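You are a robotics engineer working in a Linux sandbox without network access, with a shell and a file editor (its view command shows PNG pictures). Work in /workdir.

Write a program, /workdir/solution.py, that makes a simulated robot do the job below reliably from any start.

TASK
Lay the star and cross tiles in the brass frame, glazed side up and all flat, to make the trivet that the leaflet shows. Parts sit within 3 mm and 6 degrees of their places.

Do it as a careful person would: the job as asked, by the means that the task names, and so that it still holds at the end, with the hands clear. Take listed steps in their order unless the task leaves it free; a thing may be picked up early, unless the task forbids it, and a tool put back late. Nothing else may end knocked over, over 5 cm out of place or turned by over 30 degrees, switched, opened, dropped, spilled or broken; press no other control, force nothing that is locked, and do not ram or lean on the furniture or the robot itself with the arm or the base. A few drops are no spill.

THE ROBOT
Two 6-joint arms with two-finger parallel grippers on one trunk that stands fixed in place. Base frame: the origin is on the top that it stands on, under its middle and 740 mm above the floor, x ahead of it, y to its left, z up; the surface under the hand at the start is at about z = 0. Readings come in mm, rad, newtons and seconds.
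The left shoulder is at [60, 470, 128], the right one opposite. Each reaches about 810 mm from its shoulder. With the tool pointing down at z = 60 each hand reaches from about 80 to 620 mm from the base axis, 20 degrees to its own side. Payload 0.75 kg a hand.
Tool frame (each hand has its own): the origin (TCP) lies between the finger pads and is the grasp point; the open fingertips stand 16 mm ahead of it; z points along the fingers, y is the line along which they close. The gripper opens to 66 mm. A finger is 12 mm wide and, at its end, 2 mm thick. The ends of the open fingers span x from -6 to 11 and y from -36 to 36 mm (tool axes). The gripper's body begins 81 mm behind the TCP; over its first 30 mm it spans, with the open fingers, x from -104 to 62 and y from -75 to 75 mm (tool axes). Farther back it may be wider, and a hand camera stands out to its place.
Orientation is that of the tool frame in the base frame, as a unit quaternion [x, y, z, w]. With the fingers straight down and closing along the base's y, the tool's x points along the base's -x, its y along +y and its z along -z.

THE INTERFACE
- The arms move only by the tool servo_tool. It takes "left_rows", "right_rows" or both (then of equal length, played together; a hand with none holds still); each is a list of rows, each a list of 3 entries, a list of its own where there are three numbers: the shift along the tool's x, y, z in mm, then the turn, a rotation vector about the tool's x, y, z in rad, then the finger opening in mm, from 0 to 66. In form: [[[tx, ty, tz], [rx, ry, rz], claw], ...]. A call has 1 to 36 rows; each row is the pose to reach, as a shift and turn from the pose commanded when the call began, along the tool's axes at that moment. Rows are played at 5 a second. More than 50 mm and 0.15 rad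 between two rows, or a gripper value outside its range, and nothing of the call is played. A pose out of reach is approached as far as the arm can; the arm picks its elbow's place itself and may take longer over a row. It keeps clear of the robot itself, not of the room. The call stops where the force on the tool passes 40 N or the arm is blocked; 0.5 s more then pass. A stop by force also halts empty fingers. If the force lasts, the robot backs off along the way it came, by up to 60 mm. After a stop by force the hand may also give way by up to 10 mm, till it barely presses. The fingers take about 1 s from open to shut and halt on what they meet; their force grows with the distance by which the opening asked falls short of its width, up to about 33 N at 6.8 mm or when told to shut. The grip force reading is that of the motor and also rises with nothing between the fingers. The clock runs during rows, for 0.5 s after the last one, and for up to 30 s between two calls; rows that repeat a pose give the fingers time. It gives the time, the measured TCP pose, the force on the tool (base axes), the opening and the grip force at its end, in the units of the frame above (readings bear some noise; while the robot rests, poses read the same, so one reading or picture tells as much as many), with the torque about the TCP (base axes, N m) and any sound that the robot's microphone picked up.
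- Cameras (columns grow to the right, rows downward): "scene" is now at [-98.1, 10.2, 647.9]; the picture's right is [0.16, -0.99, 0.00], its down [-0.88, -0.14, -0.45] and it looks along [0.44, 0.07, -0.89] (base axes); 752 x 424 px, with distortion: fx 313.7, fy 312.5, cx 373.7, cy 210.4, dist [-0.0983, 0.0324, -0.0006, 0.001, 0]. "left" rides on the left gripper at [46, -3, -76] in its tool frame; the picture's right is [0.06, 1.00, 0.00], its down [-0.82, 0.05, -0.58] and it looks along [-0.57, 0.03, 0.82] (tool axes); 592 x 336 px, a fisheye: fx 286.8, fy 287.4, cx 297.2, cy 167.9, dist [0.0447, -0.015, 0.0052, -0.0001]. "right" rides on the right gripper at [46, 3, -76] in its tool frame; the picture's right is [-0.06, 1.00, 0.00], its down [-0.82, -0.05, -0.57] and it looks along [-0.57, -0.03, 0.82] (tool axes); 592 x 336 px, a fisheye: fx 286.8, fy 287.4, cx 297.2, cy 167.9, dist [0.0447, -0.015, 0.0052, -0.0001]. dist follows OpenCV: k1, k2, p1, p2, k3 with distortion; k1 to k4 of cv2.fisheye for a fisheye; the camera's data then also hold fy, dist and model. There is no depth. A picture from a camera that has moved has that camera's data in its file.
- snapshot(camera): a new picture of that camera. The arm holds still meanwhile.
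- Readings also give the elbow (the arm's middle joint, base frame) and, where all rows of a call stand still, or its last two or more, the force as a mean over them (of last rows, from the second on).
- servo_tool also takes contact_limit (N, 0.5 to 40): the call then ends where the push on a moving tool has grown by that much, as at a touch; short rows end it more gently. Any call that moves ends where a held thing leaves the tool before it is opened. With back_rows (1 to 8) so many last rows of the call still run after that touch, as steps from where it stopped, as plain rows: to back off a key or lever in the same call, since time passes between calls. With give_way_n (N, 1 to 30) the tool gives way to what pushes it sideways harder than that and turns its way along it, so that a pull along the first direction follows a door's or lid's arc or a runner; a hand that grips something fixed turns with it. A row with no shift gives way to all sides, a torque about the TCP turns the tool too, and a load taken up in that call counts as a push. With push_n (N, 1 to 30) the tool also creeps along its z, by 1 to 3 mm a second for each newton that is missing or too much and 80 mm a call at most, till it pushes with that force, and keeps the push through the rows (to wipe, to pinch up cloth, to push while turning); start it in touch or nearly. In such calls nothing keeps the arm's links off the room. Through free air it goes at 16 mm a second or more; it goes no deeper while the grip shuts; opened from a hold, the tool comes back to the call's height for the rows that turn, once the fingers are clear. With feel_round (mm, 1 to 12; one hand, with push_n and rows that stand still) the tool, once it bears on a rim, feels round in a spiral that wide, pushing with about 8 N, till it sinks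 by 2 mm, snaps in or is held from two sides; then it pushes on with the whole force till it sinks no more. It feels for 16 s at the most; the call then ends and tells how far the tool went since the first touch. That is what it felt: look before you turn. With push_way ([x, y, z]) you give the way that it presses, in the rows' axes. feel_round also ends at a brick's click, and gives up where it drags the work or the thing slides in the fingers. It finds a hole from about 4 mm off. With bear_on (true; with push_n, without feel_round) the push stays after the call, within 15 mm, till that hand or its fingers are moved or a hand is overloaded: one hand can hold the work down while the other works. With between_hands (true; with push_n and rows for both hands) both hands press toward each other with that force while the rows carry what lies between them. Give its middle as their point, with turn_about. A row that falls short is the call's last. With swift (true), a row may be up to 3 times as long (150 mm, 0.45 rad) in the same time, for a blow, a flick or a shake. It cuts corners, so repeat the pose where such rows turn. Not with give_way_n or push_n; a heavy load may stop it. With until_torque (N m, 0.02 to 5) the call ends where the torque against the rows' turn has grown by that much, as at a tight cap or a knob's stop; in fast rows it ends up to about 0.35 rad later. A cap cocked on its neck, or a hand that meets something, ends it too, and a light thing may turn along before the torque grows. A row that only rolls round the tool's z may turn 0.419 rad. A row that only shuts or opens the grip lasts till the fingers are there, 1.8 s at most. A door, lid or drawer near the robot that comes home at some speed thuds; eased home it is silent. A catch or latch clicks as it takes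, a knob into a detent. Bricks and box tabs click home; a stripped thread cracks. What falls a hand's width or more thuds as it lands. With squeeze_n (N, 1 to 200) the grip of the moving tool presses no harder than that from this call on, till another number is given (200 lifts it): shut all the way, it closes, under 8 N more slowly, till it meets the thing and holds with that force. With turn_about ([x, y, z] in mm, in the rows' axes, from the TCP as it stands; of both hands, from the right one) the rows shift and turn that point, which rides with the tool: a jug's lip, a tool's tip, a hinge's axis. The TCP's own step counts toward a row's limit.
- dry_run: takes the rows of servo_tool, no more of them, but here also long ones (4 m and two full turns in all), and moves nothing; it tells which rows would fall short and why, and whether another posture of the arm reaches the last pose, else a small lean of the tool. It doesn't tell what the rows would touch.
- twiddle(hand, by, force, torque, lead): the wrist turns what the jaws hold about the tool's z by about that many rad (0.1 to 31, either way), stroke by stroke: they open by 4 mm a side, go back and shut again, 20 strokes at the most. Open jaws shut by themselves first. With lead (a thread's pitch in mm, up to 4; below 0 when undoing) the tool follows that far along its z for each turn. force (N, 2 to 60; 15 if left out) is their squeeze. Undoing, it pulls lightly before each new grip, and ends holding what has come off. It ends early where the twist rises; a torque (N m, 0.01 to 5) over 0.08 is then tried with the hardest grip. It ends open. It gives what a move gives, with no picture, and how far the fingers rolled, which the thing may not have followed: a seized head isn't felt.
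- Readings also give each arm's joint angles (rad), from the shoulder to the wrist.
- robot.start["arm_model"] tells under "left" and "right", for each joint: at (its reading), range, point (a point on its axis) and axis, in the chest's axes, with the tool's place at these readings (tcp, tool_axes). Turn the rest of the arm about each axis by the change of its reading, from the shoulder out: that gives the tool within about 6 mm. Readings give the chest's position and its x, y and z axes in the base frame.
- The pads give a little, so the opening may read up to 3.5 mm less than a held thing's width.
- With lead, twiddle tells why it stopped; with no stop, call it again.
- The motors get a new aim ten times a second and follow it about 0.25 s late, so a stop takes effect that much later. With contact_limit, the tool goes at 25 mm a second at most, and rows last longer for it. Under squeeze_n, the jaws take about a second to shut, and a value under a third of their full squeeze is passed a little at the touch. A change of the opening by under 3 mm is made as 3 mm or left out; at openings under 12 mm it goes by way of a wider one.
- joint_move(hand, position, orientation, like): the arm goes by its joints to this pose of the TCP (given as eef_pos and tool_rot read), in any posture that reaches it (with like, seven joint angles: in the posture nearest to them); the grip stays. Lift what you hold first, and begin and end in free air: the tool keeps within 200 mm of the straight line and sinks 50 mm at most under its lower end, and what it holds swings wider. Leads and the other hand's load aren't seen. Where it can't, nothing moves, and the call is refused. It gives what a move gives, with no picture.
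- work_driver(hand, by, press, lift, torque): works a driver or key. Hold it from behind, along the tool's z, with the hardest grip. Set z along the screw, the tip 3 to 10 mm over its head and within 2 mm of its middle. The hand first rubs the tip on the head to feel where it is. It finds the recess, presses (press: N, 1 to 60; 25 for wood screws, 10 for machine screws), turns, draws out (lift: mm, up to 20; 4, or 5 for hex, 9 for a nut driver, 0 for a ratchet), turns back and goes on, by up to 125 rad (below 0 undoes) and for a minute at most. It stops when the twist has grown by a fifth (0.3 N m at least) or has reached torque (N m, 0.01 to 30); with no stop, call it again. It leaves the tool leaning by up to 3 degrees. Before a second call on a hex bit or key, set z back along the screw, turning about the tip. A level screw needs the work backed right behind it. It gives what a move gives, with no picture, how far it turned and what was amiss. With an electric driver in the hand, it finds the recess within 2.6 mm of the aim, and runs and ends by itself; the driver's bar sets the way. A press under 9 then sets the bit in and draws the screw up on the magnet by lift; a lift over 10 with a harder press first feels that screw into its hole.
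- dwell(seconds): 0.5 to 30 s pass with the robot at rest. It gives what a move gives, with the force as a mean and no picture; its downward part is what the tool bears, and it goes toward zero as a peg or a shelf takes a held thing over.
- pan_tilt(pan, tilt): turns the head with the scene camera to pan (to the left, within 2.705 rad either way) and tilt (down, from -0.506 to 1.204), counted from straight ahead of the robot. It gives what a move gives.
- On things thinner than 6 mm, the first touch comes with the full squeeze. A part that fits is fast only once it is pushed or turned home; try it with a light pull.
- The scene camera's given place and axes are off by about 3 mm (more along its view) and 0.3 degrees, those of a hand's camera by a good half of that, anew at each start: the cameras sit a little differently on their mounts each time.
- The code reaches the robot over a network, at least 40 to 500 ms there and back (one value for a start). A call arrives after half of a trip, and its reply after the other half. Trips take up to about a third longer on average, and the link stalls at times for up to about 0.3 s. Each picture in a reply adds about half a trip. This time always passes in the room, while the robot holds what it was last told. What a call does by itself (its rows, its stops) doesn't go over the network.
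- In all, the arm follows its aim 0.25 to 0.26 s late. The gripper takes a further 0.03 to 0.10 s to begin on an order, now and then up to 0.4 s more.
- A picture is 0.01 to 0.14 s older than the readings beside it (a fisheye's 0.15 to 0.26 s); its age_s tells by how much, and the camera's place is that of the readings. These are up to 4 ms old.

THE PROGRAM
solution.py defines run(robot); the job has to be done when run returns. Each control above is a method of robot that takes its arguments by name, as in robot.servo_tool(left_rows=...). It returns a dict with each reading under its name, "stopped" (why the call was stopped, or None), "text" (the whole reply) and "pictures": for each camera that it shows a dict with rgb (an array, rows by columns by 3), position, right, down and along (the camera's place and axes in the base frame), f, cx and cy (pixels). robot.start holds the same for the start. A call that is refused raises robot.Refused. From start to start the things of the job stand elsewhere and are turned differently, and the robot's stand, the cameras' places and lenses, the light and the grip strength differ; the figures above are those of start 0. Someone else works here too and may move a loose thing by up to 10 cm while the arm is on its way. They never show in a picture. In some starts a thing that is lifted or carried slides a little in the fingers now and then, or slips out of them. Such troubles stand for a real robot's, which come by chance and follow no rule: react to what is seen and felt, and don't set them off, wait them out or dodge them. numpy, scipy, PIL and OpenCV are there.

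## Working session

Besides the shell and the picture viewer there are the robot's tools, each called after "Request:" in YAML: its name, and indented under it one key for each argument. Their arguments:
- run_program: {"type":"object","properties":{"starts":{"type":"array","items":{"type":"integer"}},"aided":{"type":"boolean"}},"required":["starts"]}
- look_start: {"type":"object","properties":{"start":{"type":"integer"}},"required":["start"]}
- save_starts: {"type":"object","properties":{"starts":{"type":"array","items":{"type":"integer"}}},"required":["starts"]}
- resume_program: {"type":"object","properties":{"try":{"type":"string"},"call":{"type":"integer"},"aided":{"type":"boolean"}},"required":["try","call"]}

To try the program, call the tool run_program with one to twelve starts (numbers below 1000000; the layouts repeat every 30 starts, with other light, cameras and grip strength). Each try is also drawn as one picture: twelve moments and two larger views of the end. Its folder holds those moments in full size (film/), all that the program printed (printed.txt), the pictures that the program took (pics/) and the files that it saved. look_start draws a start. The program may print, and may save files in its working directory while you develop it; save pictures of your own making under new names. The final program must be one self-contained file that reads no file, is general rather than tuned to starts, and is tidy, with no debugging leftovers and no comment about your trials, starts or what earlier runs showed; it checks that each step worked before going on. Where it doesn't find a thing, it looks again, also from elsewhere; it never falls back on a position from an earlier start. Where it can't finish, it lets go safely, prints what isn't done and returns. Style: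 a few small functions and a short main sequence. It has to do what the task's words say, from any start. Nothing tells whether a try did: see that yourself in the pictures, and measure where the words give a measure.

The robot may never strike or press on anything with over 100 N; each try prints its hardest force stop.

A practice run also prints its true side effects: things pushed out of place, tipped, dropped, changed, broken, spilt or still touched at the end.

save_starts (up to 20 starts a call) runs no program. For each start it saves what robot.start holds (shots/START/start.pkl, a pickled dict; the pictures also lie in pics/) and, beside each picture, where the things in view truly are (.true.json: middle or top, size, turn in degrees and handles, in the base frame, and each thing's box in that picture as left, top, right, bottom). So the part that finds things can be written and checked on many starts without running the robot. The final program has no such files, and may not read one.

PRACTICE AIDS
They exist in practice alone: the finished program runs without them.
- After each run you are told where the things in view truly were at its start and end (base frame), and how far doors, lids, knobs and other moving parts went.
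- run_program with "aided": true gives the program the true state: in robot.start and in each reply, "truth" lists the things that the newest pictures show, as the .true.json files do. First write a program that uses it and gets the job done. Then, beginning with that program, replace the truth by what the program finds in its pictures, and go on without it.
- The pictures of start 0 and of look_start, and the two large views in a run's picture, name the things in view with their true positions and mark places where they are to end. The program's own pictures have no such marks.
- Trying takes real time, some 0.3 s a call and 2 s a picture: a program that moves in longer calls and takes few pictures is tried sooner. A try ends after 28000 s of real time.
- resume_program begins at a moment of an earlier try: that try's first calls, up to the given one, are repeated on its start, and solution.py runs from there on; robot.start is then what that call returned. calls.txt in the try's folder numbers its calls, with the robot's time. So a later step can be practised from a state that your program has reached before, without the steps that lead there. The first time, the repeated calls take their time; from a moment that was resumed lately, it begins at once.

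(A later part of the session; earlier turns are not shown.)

View /workdir/v/g0.png

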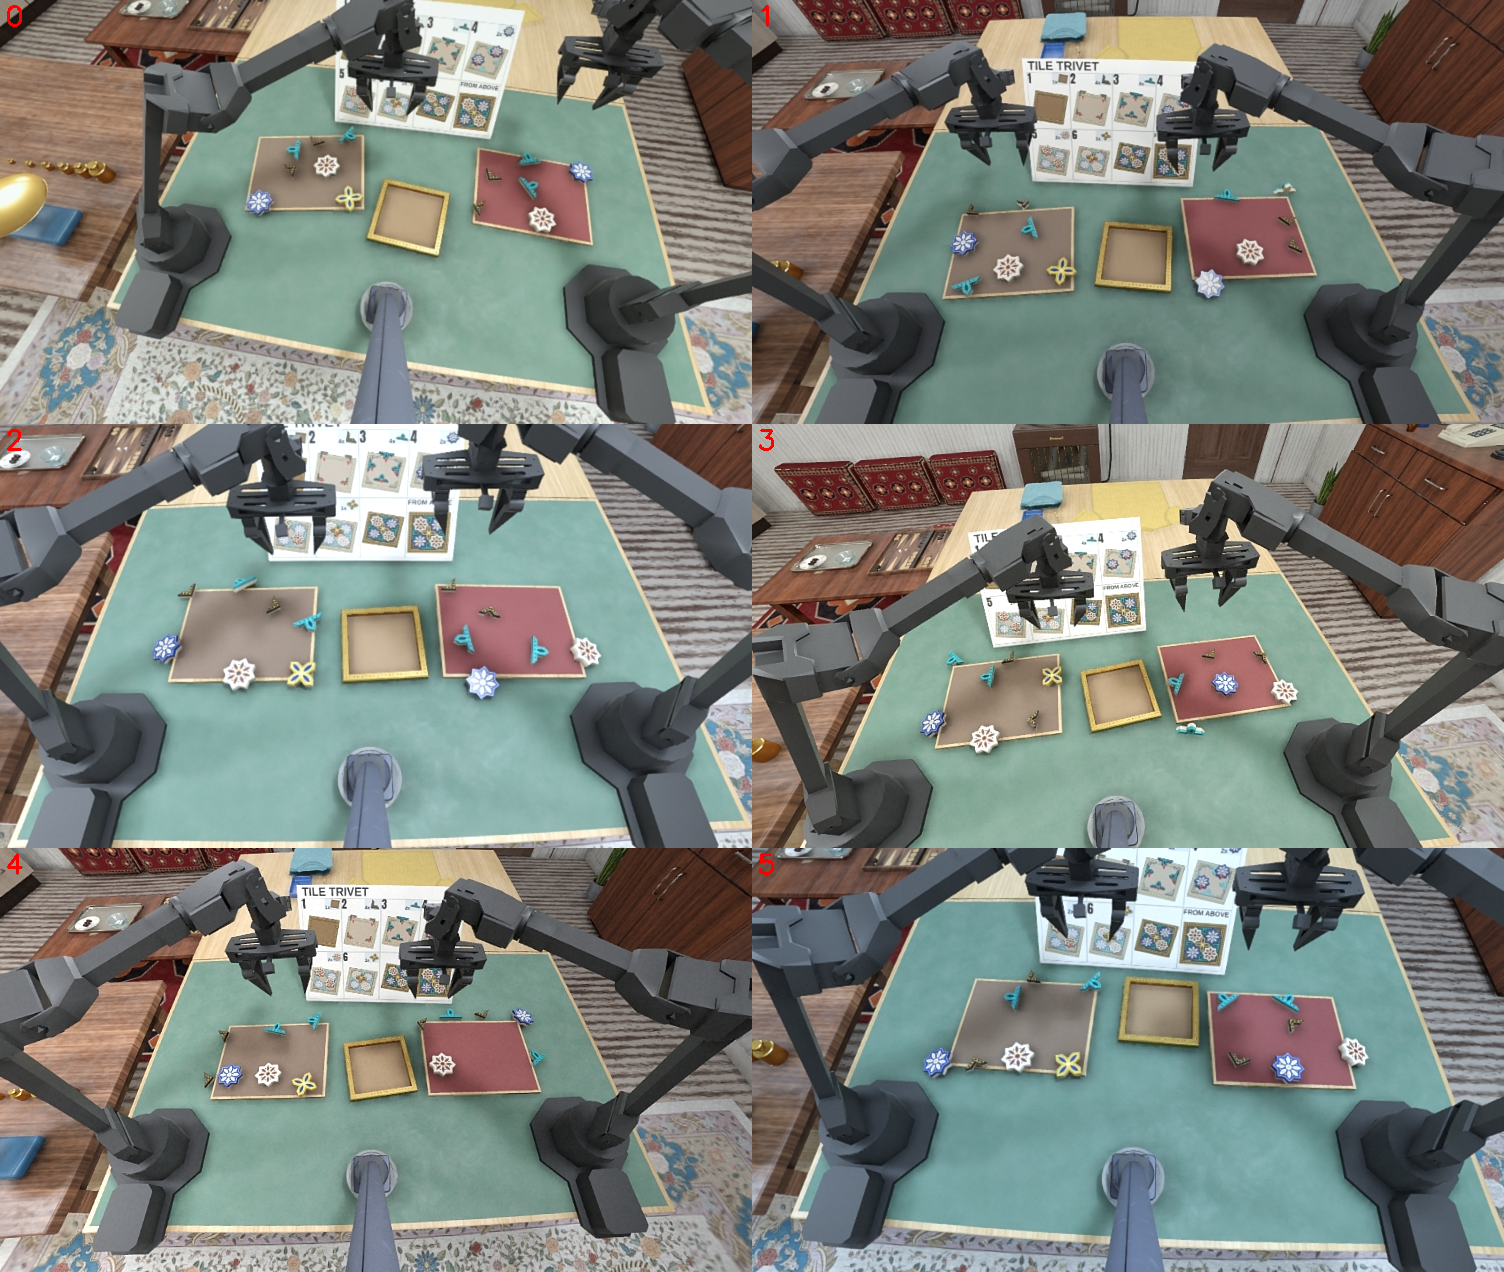

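View /workdir/v/g2.png

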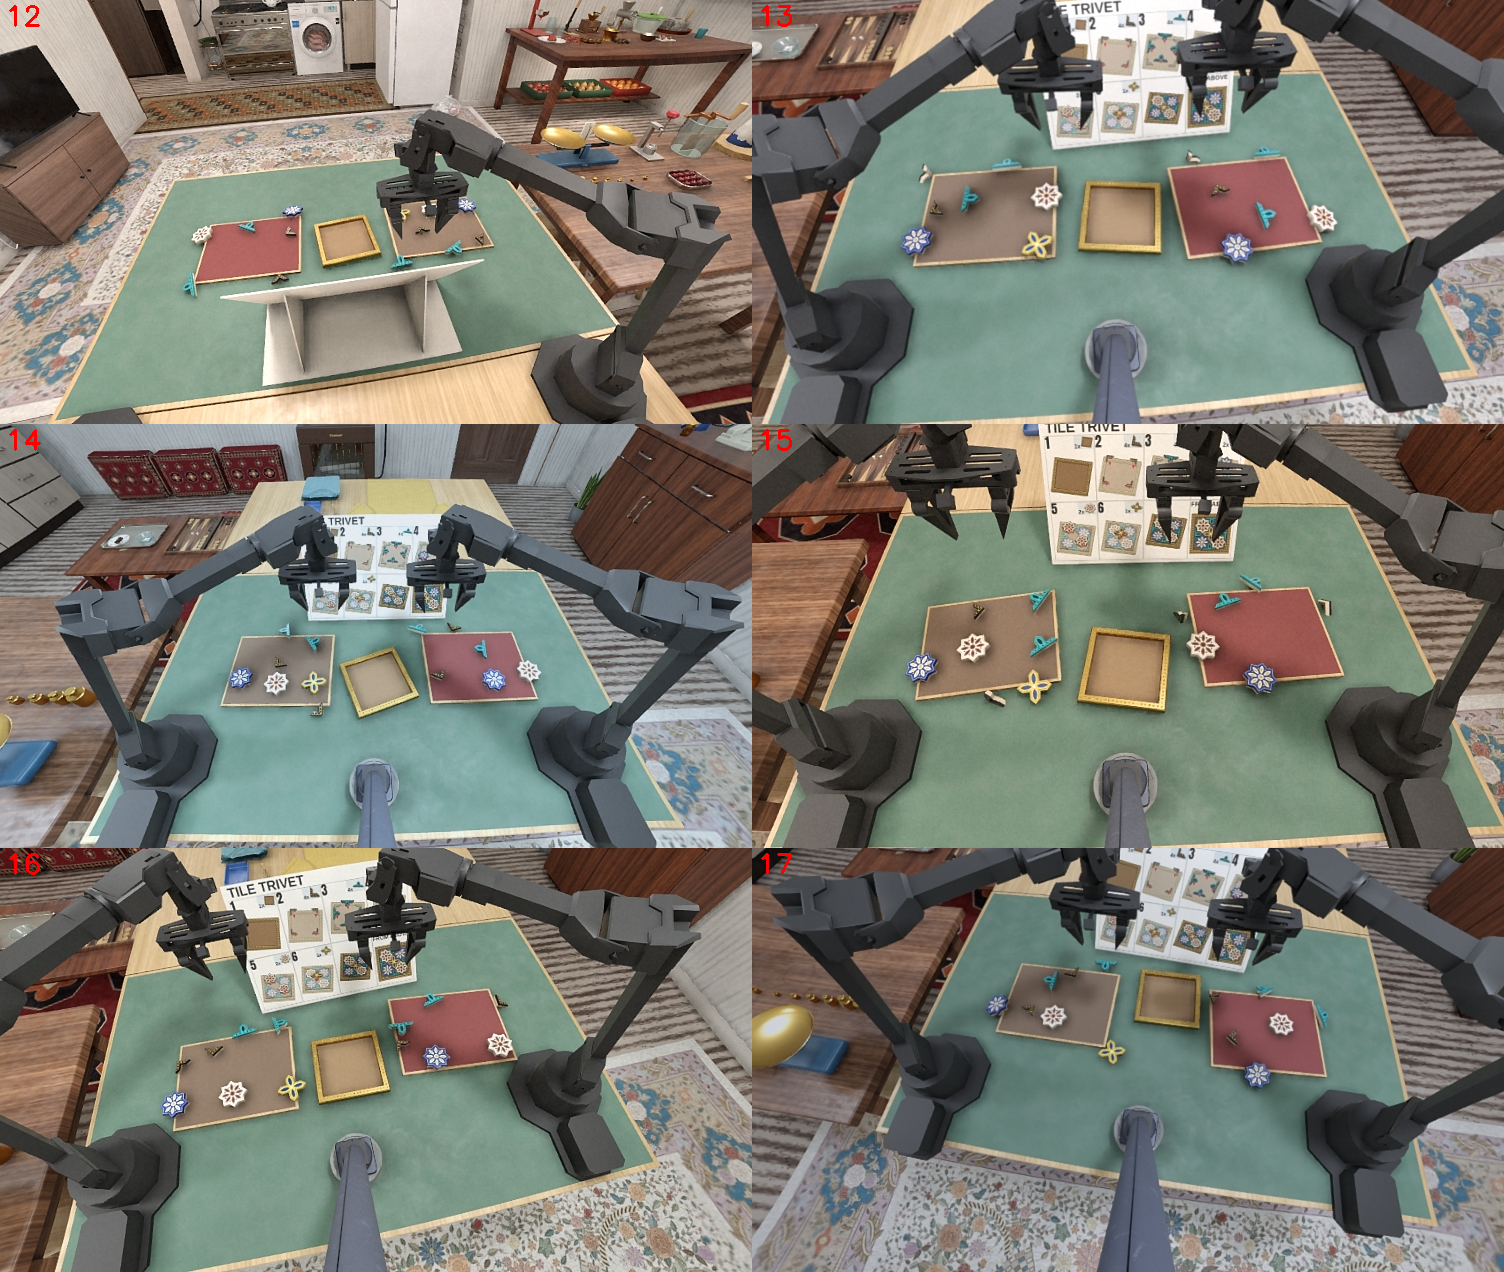

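View /workdir/v/g4.png

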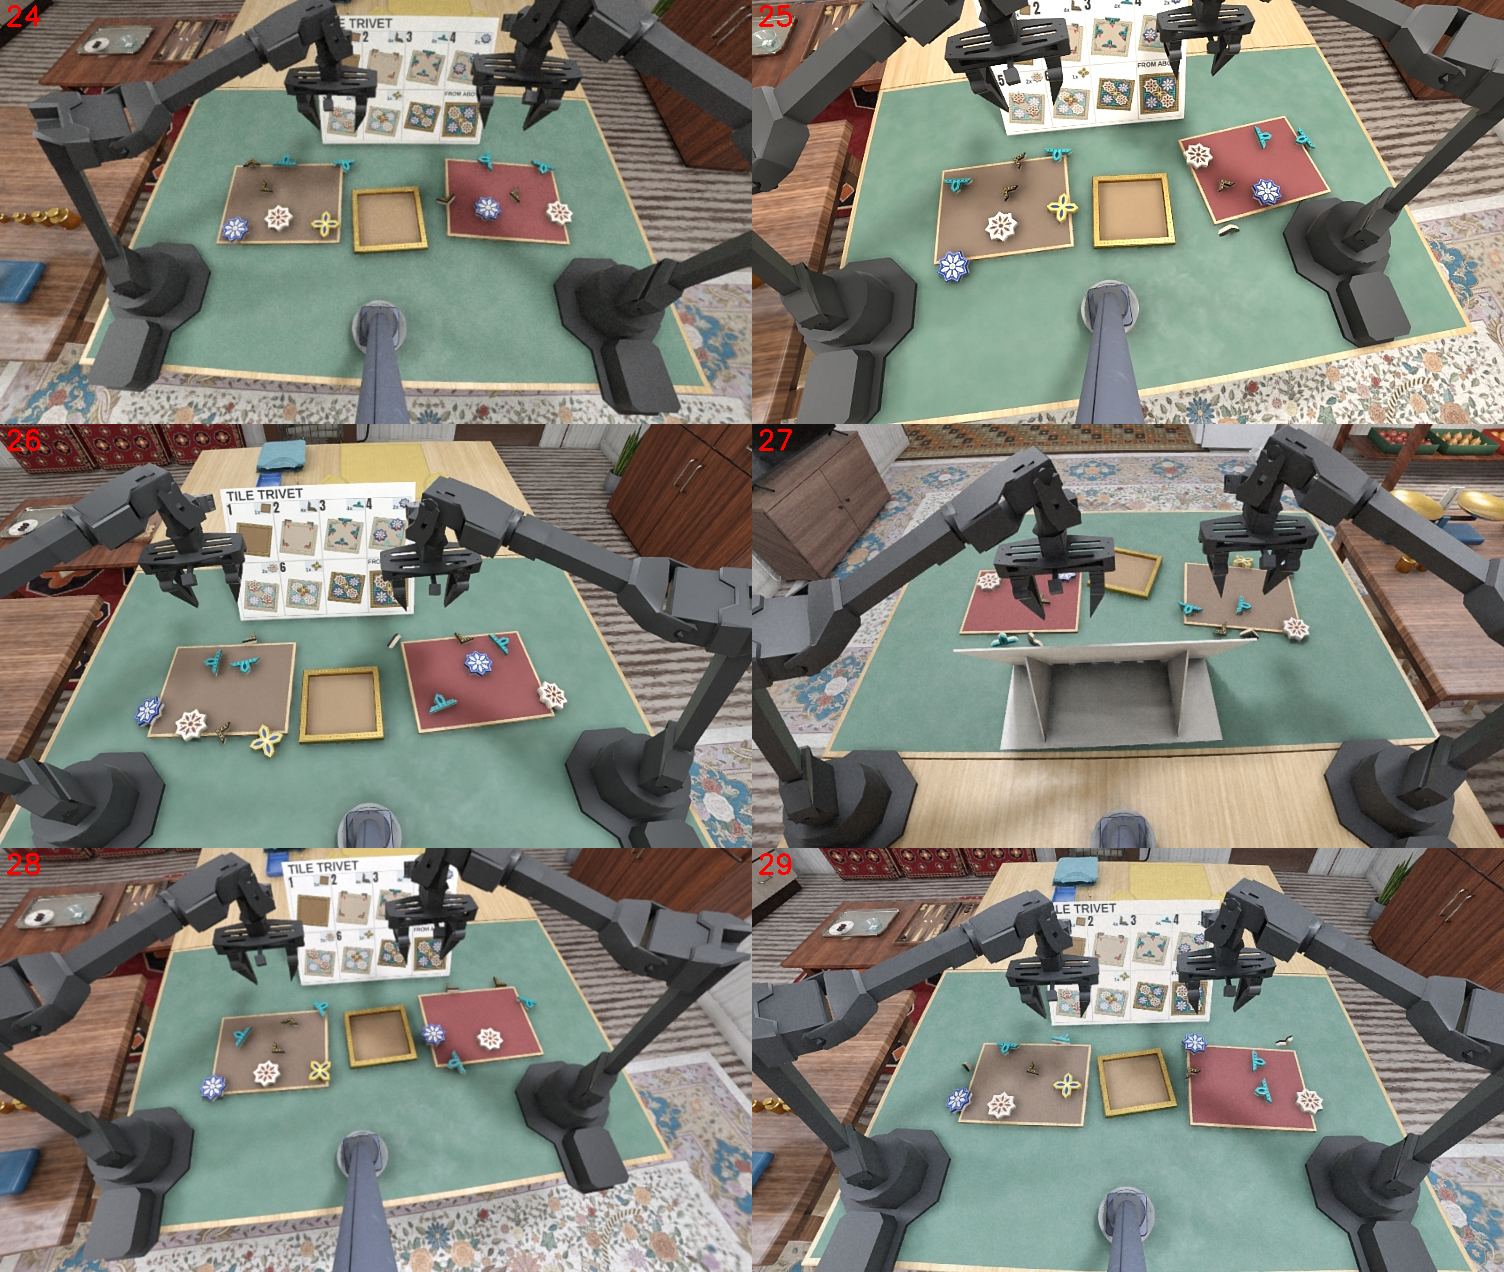

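```bash
cd /workdir; cat > solution.py <<'E'
import numpy as np, time, pickle, sys, os
from scipy.spatial.transform import Rotation as Rot
DOWN=np.diag([-1.,1,-1])
def Rz(a): return Rot.from_euler('z',a,degrees=True).as_matrix()
def Ry(a): return Rot.from_euler('y',a,degrees=True).as_matrix()
def run(robot):
    print(sys.version, os.cpu_count())
    print([m for m in dir(robot) if not m.startswith('_')])
    print(robot.start.get('truth'))
    log=[]
    def jm(h,p,R):
        t=time.time()
        try:
            r=robot.joint_move(hand=h,position=[float(x) for x in p],orientation=Rot.from_matrix(R).as_quat().tolist())
        except robot.Refused as e:
            print('refused',e); return
        print('JM',h,p,np.round(Rot.from_matrix(R).as_quat(),3),round(time.time()-t,2),r['text'],list(r['pictures']))
    def snap(c):
        t=time.time()
        r=robot.snapshot(camera=c); print('SNAP',c,round(time.time()-t,2),r['time_s'],list(r['pictures']),list(r.keys())); log.append(r)
    jm('left',[300,330,220],DOWN)
    jm('right',[330,-330,220],DOWN)
    robot.pan_tilt(pan=0,tilt=0.8); snap('scene')
    # leaflet, camera looking forward
    jm('left',[400,60,150],Rz(-20)@Ry(-20)@DOWN); snap('left')
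    jm('left',[400,0,130],Rz(0)@Ry(-30)@DOWN); snap('left')
    jm('left',[300,100,150],DOWN)
    for p in ([215,-23,60],[233,120,45],[313,192,45],[348,289,45],[284,281,45]):
        jm('left',[p[0],p[1],120],DOWN)
        jm('left',p,DOWN); snap('left')
    t=time.time()
    r=robot.servo_tool(left_rows=[[[0,0,-20],[0,0,0],66],[[0,0,-40],[0,0,0],30]]+[[[0,0,-40],[0,0,0],30]]*3)
    print(time.time()-t,r['text'],list(r['pictures']))
    r=robot.servo_tool(left_rows=[[[0,0,0],[0,0,0],0]])
    print(r['text'],list(r['pictures']))
    r=robot.dry_run(left_rows=[[[-300,0,0],[0,0,0],0],[[-500,0,0],[0,0,0],0]])
    print(r)
    pickle.dump(log,open('log.pkl','wb'))
E
```

```text
(no output)
```

Request:
run_program:
  starts: [0]
  aided: true

```text
start 0: the program crashed; ended at 6 s after 4 calls; force stops 0; side effects: none; picture: runs/004_start0/film.png
truly, at the start (base frame, mm): brass trivet frame middle [215.0, -23.0, 10.0], turned -96.0 degrees; black corner tile middle [284.0, 281.0, 16.0], turned 90.0 degrees; teal edge tile middle [348.0, 289.0, 16.0], turned 10.0 degrees; blue star tile middle [190.0, 324.0, 16.0], turned -118.0 degrees; black corner tile middle [357.0, -213.0, 16.0], turned -78.0 degrees; teal edge tile middle [339.0, -307.0, 16.0], turned -147.0 degrees; white star tile middle [313.0, 192.0, 16.0], turned -173.0 degrees; black corner tile middle [391.0, 235.0, 16.0], turned -60.0 degrees; teal edge tile middle [412.0, 152.0, 16.0], turned 154.0 degrees; blue star tile middle [403.0, -438.0, 16.0], turned -39.0 degrees; black corner tile middle [257.0, -185.0, 16.0], turned -153.0 degrees; teal edge tile middle [422.0, -301.0, 16.0], turned -72.0 degrees; white star tile middle [251.0, -323.0, 16.0], turned 73.0 degrees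; yellow cross tile middle [233.0, 120.0, 16.0], turned -74.0 degrees; red felt board middle [326.0, -311.0, 5.0], turned -93.0 degrees; trivet leaflet middle [571.0, 0.0, 133.0], turned -89.0 degrees
truly, at the end (base frame, mm): brass trivet frame middle [215.0, -23.0, 10.0], turned -96.0 degrees; black corner tile middle [284.0, 281.0, 16.0], turned 90.0 degrees; teal edge tile middle [348.0, 289.0, 16.0], turned 10.0 degrees; blue star tile middle [190.0, 324.0, 16.0], turned -118.0 degrees; black corner tile middle [357.0, -213.0, 16.0], turned -78.0 degrees; teal edge tile middle [339.0, -307.0, 16.0], turned -147.0 degrees; white star tile middle [313.0, 192.0, 16.0], turned -173.0 degrees; black corner tile middle [391.0, 235.0, 16.0], turned -60.0 degrees; teal edge tile middle [412.0, 152.0, 16.0], turned 154.0 degrees; blue star tile middle [403.0, -438.0, 16.0], turned -39.0 degrees; black corner tile middle [257.0, -185.0, 16.0], turned -153.0 degrees; teal edge tile middle [422.0, -301.0, 16.0], turned -72.0 degrees; white star tile middle [251.0, -323.0, 16.0], turned 73.0 degrees; yellow cross tile middle [233.0, 120.0, 16.0], turned -74.0 degrees; red felt board middle [326.0, -311.0, 5.0], turned -93.0 degrees; brown felt board middle [301.0, 239.0, 5.0], turned -80.0 degrees
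ard', 'centre': [326.0, -311.0, 5.0], 'size': [280.0, 220.0, 9.0], 'yaw': -93.0, 'tilt': 0, 'foot_top_z': [0.0, 9.0]}, {'name': 'trivet leaflet', 'centre': [571.0, 0.0, 133.0], 'size': [420.0, 193.0, 265.0], 'yaw': -89.0, 'tilt': 0, 'foot_top_z': [0.0, 265.0]}]
JM left [300, 330, 220] [0. 1. 0. 0.] 1.88 time_s: 2.2
left_eef_pos: [300.8, 328.9, 215.1]
left_tool_rot: [0.002, 1.0, 0.005, -0.008]
left_ft_force: [1.8, -1.6, 1.0]
left_wrist_torque: [0.06, 0.08, 0.01]
left_finger_gap: 66.0
left_grasp_force: 0.1
left_joint angles: [0.531, -0.25, 0.0, 1.881, -0.002, 1.529, 0.525]
left_elbow: [46.0, 478.0, 433.3]
right_eef_pos: [387.0, -297.6, 253.5]
right_tool_rot: [-0.002, 1.0, -0.003, -0.007]
right_ft_force: [0.8, 0.3, 1.0]
right_wrist_torque: [-0.08, 0.03, -0.01]
right_finger_gap: 66.0
right_grasp_force: 0.0
right_joint angles: [0.483, 0.049, 0.0, 1.428, 0.002, 1.681, 0.48]
right_elbow: [125.1, -436.1, 425.1]
chest position: [0.0, 0.0, 127.9]
chest axes: [[1.0, 0.0, 0.0], [0.0, 1.0, 0.0], [0.0, 0.0, 1.0]]
head pan, tilt: [0.162, 1.105] []
JM right [330, -330, 220] [0. 1. 0. 0.] 1.24 time_s: 3.7
left_eef_pos: [300.5, 329.1, 214.8]
left_tool_rot: [0.003, 1.0, 0.005, -0.008]
left_ft_force: [2.3, -2.3, 1.2]
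left_wrist_torque: [0.08, 0.04, 0.01]
left_finger_gap: 66.0
left_grasp_force: 0.2
left_joint angles: [0.531, -0.251, 0.0, 1.885, -0.002, 1.529, 0.525]
left_elbow: [46.0, 478.0, 433.3]
right_eef_pos: [331.0, -328.7, 214.2]
right_tool_rot: [-0.001, 1.0, -0.003, -0.009]
right_ft_force: [2.2, 2.3, 0.8]
right_wrist_torque: [-0.04, 0.05, 0.0]
right_finger_gap: 66.0
right_grasp_force: 0.1
right_joint angles: [0.48, -0.162, 0.0, 1.799, 0.002, 1.524, 0.476]
right_elbow: [69.0, -464.9, 434.0]
chest position: [0.0, 0.0, 127.9]
chest axes: [[1.0, 0.0, 0.0], [0.0, 1.0, 0.0], [0.0, 0.0, 1.0]]
head pan, tilt: [0.162, 1.105] []
Traceback (most recent call last):
  File "solution.py", line 23, in run
    robot.pan_tilt(pan=0,tilt=0.8); snap('scene')
                                    ~~~~^^^^^^^^^
  File "solution.py", line 20, in snap
    r=robot.snapshot(camera=c); print('SNAP',c,round(time.time()-t,2),r['time_s'],list(r['pictures']),list(r.keys())); log.append(r)
                                                                      ~^^^^^^^^^^
KeyError: 'time_s'
```

```bash
cd /workdir; head -c 600 runs/004_start0/printed.txt; ls runs/004_start0 runs/004_start0/*/; sed -i "s/,r\['time_s'\],list(r\['pictures'\]),list(r.keys()))/,list(r['pictures']),r['text'])/; s/round(time.time()-t,2),r\['text'\],list(r\['pictures'\]))$/round(time.time()-t,2),r['time_s'],r[h+'_eef_pos'],r[h+'_tool_rot'],r[h+'_ft_force'])/; /robot.start.get('truth')/d" solution.py; grep -n "SNAP\|JM" solution.py
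```

```text
3.13.15 (main, Aug  5 2026, 12:25:43) [GCC 15.3.0] 2
['Refused', 'start']
[{'name': 'brass trivet frame', 'centre': [215.0, -23.0, 10.0], 'size': [160.0, 160.0, 19.0], 'yaw': -96.0, 'tilt': 0, 'foot_top_z': [0.0, 19.0]}, {'name': 'black corner tile', 'centre': [284.0, 281.0, 16.0], 'size': [31.0, 31.0, 14.0], 'yaw': 90.0, 'tilt': 0, 'foot_top_z': [9.0, 23.0]}, {'name': 'teal edge tile', 'centre': [348.0, 289.0, 16.0], 'size': [64.0, 32.0, 14.0], 'yaw': 10.0, 'tilt': 0, 'foot_top_z': [9.0, 23.0]}, {'name': 'blue star tile', 'centre': [190.0, 324.0, 16.0], 'size': [65.0, 65.0, 14.0], 'yaw': -118runs/004_start0:
calls.txt
film
film.png
pics
printed.txt
solution.py

runs/004_start0/film/:
00_0s.png
01_0s.png
02_5s.png
03_5s.png
04_5s.png
05_5s.png
06_6s.png
07_6s.png
08_6s.png
09_6s.png
10_6s.png
11_6s.png

runs/004_start0/pics/:
000_left.json
000_left.png
000_right.json
000_right.png
000_scene.json
000_scene.png
005_scene.json
005_scene.png
16:        print('JM',h,p,np.round(Rot.from_matrix(R).as_quat(),3),round(time.time()-t,2),r['time_s'],r[h+'_eef_pos'],r[h+'_tool_rot'],r[h+'_ft_force'])
19:        r=robot.snapshot(camera=c); print('SNAP',c,round(time.time()-t,2),list(r['pictures']),r['text']); log.append(r)
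```

Request:
run_program:
  starts: [0]
  aided: true

```text
start 0: the program ran to its end; ended at 33 s after 27 calls; force stops 0; side effects: none; picture: runs/005_start0/film.png
truly, at the start (base frame, mm): brass trivet frame middle [215.0, -23.0, 10.0], turned -96.0 degrees; black corner tile middle [284.0, 281.0, 16.0], turned 90.0 degrees; teal edge tile middle [348.0, 289.0, 16.0], turned 10.0 degrees; blue star tile middle [190.0, 324.0, 16.0], turned -118.0 degrees; black corner tile middle [357.0, -213.0, 16.0], turned -78.0 degrees; teal edge tile middle [339.0, -307.0, 16.0], turned -147.0 degrees; white star tile middle [313.0, 192.0, 16.0], turned -173.0 degrees; black corner tile middle [391.0, 235.0, 16.0], turned -60.0 degrees; teal edge tile middle [412.0, 152.0, 16.0], turned 154.0 degrees; blue star tile middle [403.0, -438.0, 16.0], turned -39.0 degrees; black corner tile middle [257.0, -185.0, 16.0], turned -153.0 degrees; teal edge tile middle [422.0, -301.0, 16.0], turned -72.0 degrees; white star tile middle [251.0, -323.0, 16.0], turned 73.0 degrees; yellow cross tile middle [233.0, 120.0, 16.0], turned -74.0 degrees; red felt board middle [326.0, -311.0, 5.0], turned -93.0 degrees; trivet leaflet middle [571.0, 0.0, 133.0], turned -89.0 degrees
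truly, at the end (base frame, mm): brass trivet frame middle [215.0, -23.0, 10.0], turned -96.0 degrees; black corner tile middle [284.0, 281.0, 16.0], turned 90.0 degrees; teal edge tile middle [348.0, 289.0, 16.0], turned 10.0 degrees; blue star tile middle [190.0, 324.0, 16.0], turned -118.0 degrees; black corner tile middle [357.0, -213.0, 16.0], turned -78.0 degrees; teal edge tile middle [339.0, -307.0, 16.0], turned -147.0 degrees; white star tile middle [313.0, 192.0, 16.0], turned -173.0 degrees; black corner tile middle [391.0, 235.0, 16.0], turned -60.0 degrees; teal edge tile middle [412.0, 152.0, 16.0], turned 154.0 degrees; blue star tile middle [403.0, -438.0, 16.0], turned -39.0 degrees; black corner tile middle [257.0, -185.0, 16.0], turned -153.0 degrees; teal edge tile middle [422.0, -301.0, 16.0], turned -72.0 degrees; white star tile middle [251.0, -323.0, 16.0], turned 73.0 degrees; yellow cross tile middle [233.0, 120.0, 16.0], turned -74.0 degrees; brown felt board middle [301.0, 239.0, 5.0], turned -80.0 degrees; red felt board middle [326.0, -311.0, 5.0], turned -93.0 degrees
no clear posture reaches the last pose from here)', 'left hand would fall short': 'row 2 (row 2: the arm is stretched; short by 170.0 mm and 0.0 rad; no clear posture reaches the last pose from here)', 'truth': [{'name': 'brass trivet frame', 'centre': [215.0, -23.0, 10.0], 'size': [160.0, 160.0, 19.0], 'yaw': -96.0, 'tilt': 0, 'foot_top_z': [0.0, 19.0]}, {'name': 'black corner tile', 'centre': [284.0, 281.0, 16.0], 'size': [31.0, 31.0, 14.0], 'yaw': 90.0, 'tilt': 0, 'foot_top_z': [9.0, 23.0]}, {'name': 'teal edge tile', 'centre': [348.0, 289.0, 16.0], 'size': [64.0, 32.0, 14.0], 'yaw': 10.0, 'tilt': 0, 'foot_top_z': [9.0, 23.0]}, {'name': 'blue star tile', 'centre': [190.0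, 324.0, 16.0], 'size': [65.0, 65.0, 14.0], 'yaw': -118.0, 'tilt': 0, 'foot_top_z': [9.0, 23.0]}, {'name': 'black corner tile', 'centre': [357.0, -213.0, 16.0], 'size': [31.0, 31.0, 14.0], 'yaw': -78.0, 'tilt': 0, 'foot_top_z': [9.0, 23.0]}, {'name': 'teal edge tile', 'centre': [339.0, -307.0, 16.0], 'size': [64.0, 32.0, 14.0], 'yaw': -147.0, 'tilt': 0, 'foot_top_z': [9.0, 23.0]}, {'name': 'white star tile', 'centre': [313.0, 192.0, 16.0], 'size': [65.0, 65.0, 14.0], 'yaw': -173.0, 'tilt': 0, 'foot_top_z': [9.0, 23.0]}, {'name': 'black corner tile', 'centre': [391.0, 235.0, 16.0], 'size': [31.0, 31.0, 14.0], 'yaw': -60.0, 'tilt': 0, 'foot_top_z': [9.0, 23.0]}, {'name': 'teal edge tile', 'centre': [412.0, 152.0, 16.0], 'size': [64.0, 32.0, 14.0], 'yaw': 154.0, 'tilt': 0, 'foot_top_z': [9.0, 23.0]}, {'name': 'blue star tile', 'centre': [403.0, -438.0, 16.0], 'size': [65.0, 65.0, 14.0], 'yaw': -39.0, 'tilt': 0, 'foot_top_z': [9.0, 23.0]}, {'name': 'black corner tile', 'centre': [257.0, -185.0, 16.0], 'size': [31.0, 31.0, 14.0], 'yaw': -153.0, 'tilt': 0, 'foot_top_z': [9.0, 23.0]}, {'name': 'teal edge tile', 'centre': [422.0, -301.0, 16.0], 'size': [64.0, 32.0, 14.0], 'yaw': -72.0, 'tilt': 0, 'foot_top_z': [9.0, 23.0]}, {'name': 'white star tile', 'centre': [251.0, -323.0, 16.0], 'size': [65.0, 65.0, 14.0], 'yaw': 73.0, 'tilt': 0, 'foot_top_z': [9.0, 23.0]}, {'name': 'yellow cross tile', 'centre': [233.0, 120.0, 16.0], 'size': [65.0, 65.0, 14.0], 'yaw': -74.0, 'tilt': 0, 'foot_top_z': [9.0, 23.0]}, {'name': 'brown felt board', 'centre': [301.0, 239.0, 5.0], 'size': [280.0, 220.0, 9.0], 'yaw': -80.0, 'tilt': 0, 'foot_top_z': [0.0, 9.0]}, {'name': 'red felt board', 'centre': [326.0, -311.0, 5.0], 'size': [280.0, 220.0, 9.0], 'yaw': -93.0, 'tilt': 0, 'foot_top_z': [0.0, 9.0]}],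 'pictures': {}}
```

```bash
cd /workdir; grep -v "^right_\|^chest\|^head\|elbow" runs/005_start0/printed.txt | cut -c1-420; ls runs/005_start0 runs/005_start0/pics; head -c 700 runs/005_start0/calls.txt
```

```text
3.13.15 (main, Aug  5 2026, 12:25:43) [GCC 15.3.0] 2
['Refused', 'start']
JM left [300, 330, 220] [0. 1. 0. 0.] 2.24 2.2 [300.8, 328.9, 215.1] [0.002, 1.0, 0.005, -0.008] [1.8, -1.6, 1.0]
JM right [330, -330, 220] [0. 1. 0. 0.] 1.53 3.7 [331.0, -328.7, 214.2] [-0.001, 1.0, -0.003, -0.009] [2.2, 2.3, 0.8]
SNAP scene 1.27 ['scene'] taken
JM left [400, 60, 150] [ 0.171  0.97  -0.03   0.171] 1.78 7.7 [396.0, 63.1, 141.1] [0.173, 0.972, -0.024, 0.159] [-2.2, 4.2, -0.5]
SNAP left 1.34 ['left'] taken
JM left [400, 0, 130] [0.    0.966 0.    0.259] 1.2 9.8 [396.1, 0.9, 120.0] [0.004, 0.969, 0.008, 0.249] [-3.4, 5.4, -1.2]
SNAP left 1.06 ['left'] taken
JM left [300, 100, 150] [0. 1. 0. 0.] 1.29 12.0 [301.3, 98.9, 136.4] [-0.002, 1.0, 0.013, -0.003] [1.6, -4.0, 0.2]
JM left [215, -23, 120] [0. 1. 0. 0.] 1.4 13.5 [211.8, -20.0, 111.4] [0.003, 1.0, 0.011, -0.003] [-1.6, 6.5, -1.3]
JM left [215, -23, 60] [0. 1. 0. 0.] 0.99 14.7 [213.2, -22.1, 57.9] [0.002, 1.0, 0.006, -0.002] [0.3, -0.5, 1.7]
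SNAP left 1.09 ['left'] taken
JM left [233, 120, 120] [0. 1. 0. 0.] 1.38 17.0 [232.3, 119.7, 110.0] [-0.001, 1.0, 0.014, -0.007] [2.1, -4.0, 0.0]
JM left [233, 120, 45] [0. 1. 0. 0.] 1.11 18.4 [231.7, 120.1, 44.6] [-0.001, 1.0, 0.004, -0.003] [1.2, -0.3, 1.9]
SNAP left 0.88 ['left'] taken
JM left [313, 192, 120] [0. 1. 0. 0.] 0.97 20.3 [309.8, 194.7, 106.1] [-0.002, 1.0, 0.014, -0.013] [-1.3, -1.1, -2.6]
JM left [313, 192, 45] [0. 1. 0. 0.] 0.79 21.7 [311.6, 192.0, 44.2] [-0.001, 1.0, 0.003, -0.003] [1.1, -1.2, 0.9]
SNAP left 0.97 ['left'] taken
JM left [348, 289, 120] [0. 1. 0. 0.] 1.03 23.6 [348.5, 287.6, 112.1] [-0.002, 1.0, 0.005, -0.008] [4.7, -1.9, 0.6]
JM left [348, 289, 45] [0. 1. 0. 0.] 0.83 25.0 [347.0, 288.6, 45.0] [-0.001, 1.0, 0.002, -0.003] [0.4, -0.2, 1.4]
SNAP left 0.91 ['left'] taken
JM left [284, 281, 120] [0. 1. 0. 0.] 0.96 27.0 [285.0, 280.6, 114.4] [-0.001, 1.0, 0.005, -0.006] [1.4, -1.7, 0.3]
JM left [284, 281, 45] [0. 1. 0. 0.] 0.84 28.4 [283.4, 281.2, 45.5] [0.0, 1.0, 0.003, -0.004] [-0.3, -0.4, 1.5]
SNAP left 1.11 ['left'] taken
1.2225496768951416 time_s: 30.8
left_eef_pos: [279.7, 284.5, 75.2]
left_tool_rot: [-0.001, 1.0, 0.008, -0.01]
left_ft_force: [0.7, 0.3, -2.4]
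left_mean force: [0.25, -0.02, -2.4]
left_wrist_torque: [-0.05, -0.11, 0.0]
left_finger_gap: 30.1
left_grasp_force: 0.1
left_joint angles: [0.7, -0.077, 0.0, 2.196, 0.002, 1.049, 0.702]
left joints allow a turn about the tool's z of: [3.665, -2.269]
time_s: 32.3
left_eef_pos: [279.8, 284.5, 76.7]
left_tool_rot: [-0.001, 1.0, 0.009, -0.01]
left_ft_force: [0.2, -0.2, -2.3]
left_mean force: [-0.21, 0.07, -2.21]
left_wrist_torque: [-0.05, -0.04, 0.0]
left_finger_gap: 0.0
left_grasp_force: 25.7
left_joint angles: [0.7, -0.077, 0.0, 2.192, 0.0, 1.054, 0.702]
left joints allow a turn about the tool's z of: [3.665, -2.269]
{'stopped': None, 'text': 'left hand would fall short: row 2 (row 2: the arm is stretched; short by 170.0 mm and 0.0 rad; no clear posture reaches the last pose from here)', 'left hand would fall short': 'row 2 (row 2: the arm is stretched; short by 170.0 mm and 0.0 rad; no clear posture reaches the last pose from here)', 'truth': [{'name': 'brass trivet frame', 'centre': [215.0, -23.0, 10.0], 'size': [160.0, 160.0, 
runs/005_start0:
calls.txt
film
film.png
log.pkl
pics
printed.txt
solution.py

runs/005_start0/pics:
000_left.json
000_left.png
000_right.json
000_right.png
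000_scene.json
000_scene.png
005_scene.json
005_scene.png
007_left.json
007_left.png
009_left.json
009_left.png
014_left.json
014_left.png
018_left.json
018_left.png
021_left.json
021_left.png
025_left.json
025_left.png
029_left.json
029_left.png
1 2.2 s joint_move
2 3.7 s joint_move
3 5.3 s pan_tilt
4 5.6 s snapshot
5 7.7 s joint_move
6 8.1 s snapshot
7 9.8 s joint_move
8 10.1 s snapshot
9 12.0 s joint_move
10 13.5 s joint_move
11 14.7 s joint_move
12 15.1 s snapshot
13 17.0 s joint_move
14 18.4 s joint_move
15 18.7 s snapshot
16 20.3 s joint_move
17 21.7 s joint_move
18 22.1 s snapshot
19 23.6 s joint_move
20 25.0 s joint_move
21 25.4 s snapshot
22 27.0 s joint_move
23 28.4 s joint_move
24 28.8 s snapshot
25 30.8 s servo_tool
26 32.3 s servo_tool
27 32.7 s dry_run
```

View /workdir/runs/005_start0/film.png

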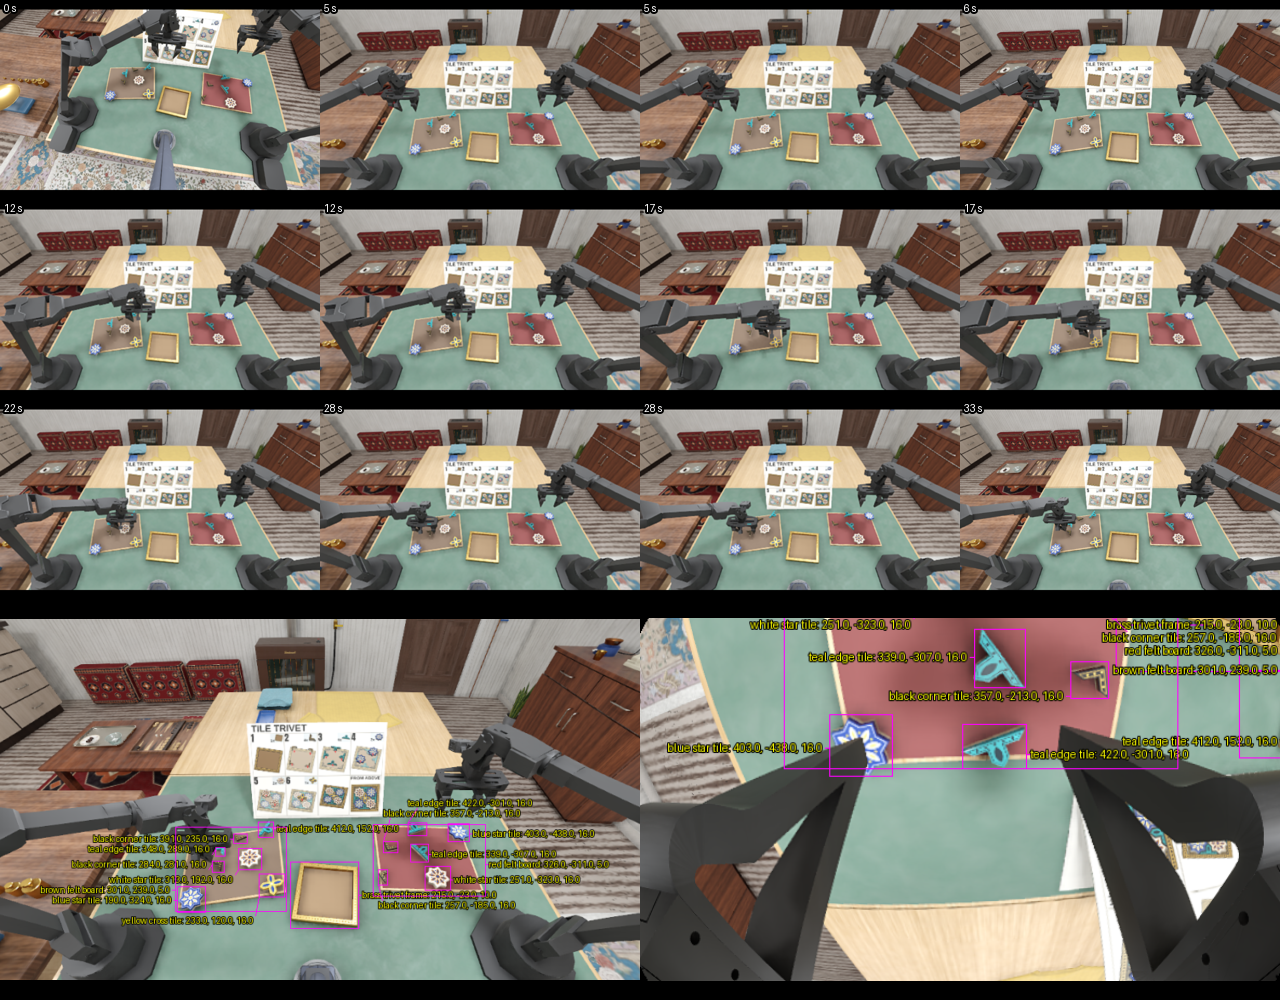

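```bash
cd /workdir; cat > mont.py <<'E'
import sys,cv2,numpy as np
# usage: mont.py out scale cols files...
out,sc,cols=sys.argv[1],float(sys.argv[2]),int(sys.argv[3])
ims=[]
for f in sys.argv[4:]:
    im=cv2.imread(f); im=cv2.resize(im,None,fx=sc,fy=sc,interpolation=cv2.INTER_CUBIC if sc>=1 else cv2.INTER_AREA)
    cv2.putText(im,f.split('/')[-1],(3,14),0,0.5,(0,0,255),1); ims.append(im)
h=max(i.shape[0] for i in ims); w=max(i.shape[1] for i in ims)
rows=(len(ims)+cols-1)//cols
M=np.zeros((rows*h,cols*w,3),np.uint8)
for k,i in enumerate(ims): M[k//cols*h:k//cols*h+i.shape[0],k%cols*w:k%cols*w+i.shape[1]]=i
cv2.imwrite(out,M)
E
P=runs/005_start0/pics; python3 -c "
import cv2
a=cv2.imread('$P/009_left.png')[::-1,::-1]
cv2.imwrite('v/a.png',cv2.resize(a,None,fx=2.2,fy=2.2,interpolation=cv2.INTER_CUBIC))"; python3 mont.py v/b.png 1.4 2 $P/014_left.png $P/018_left.png $P/021_left.png $P/025_left.png $P/029_left.png $P/007_left.png
```

```text
(no output)
```

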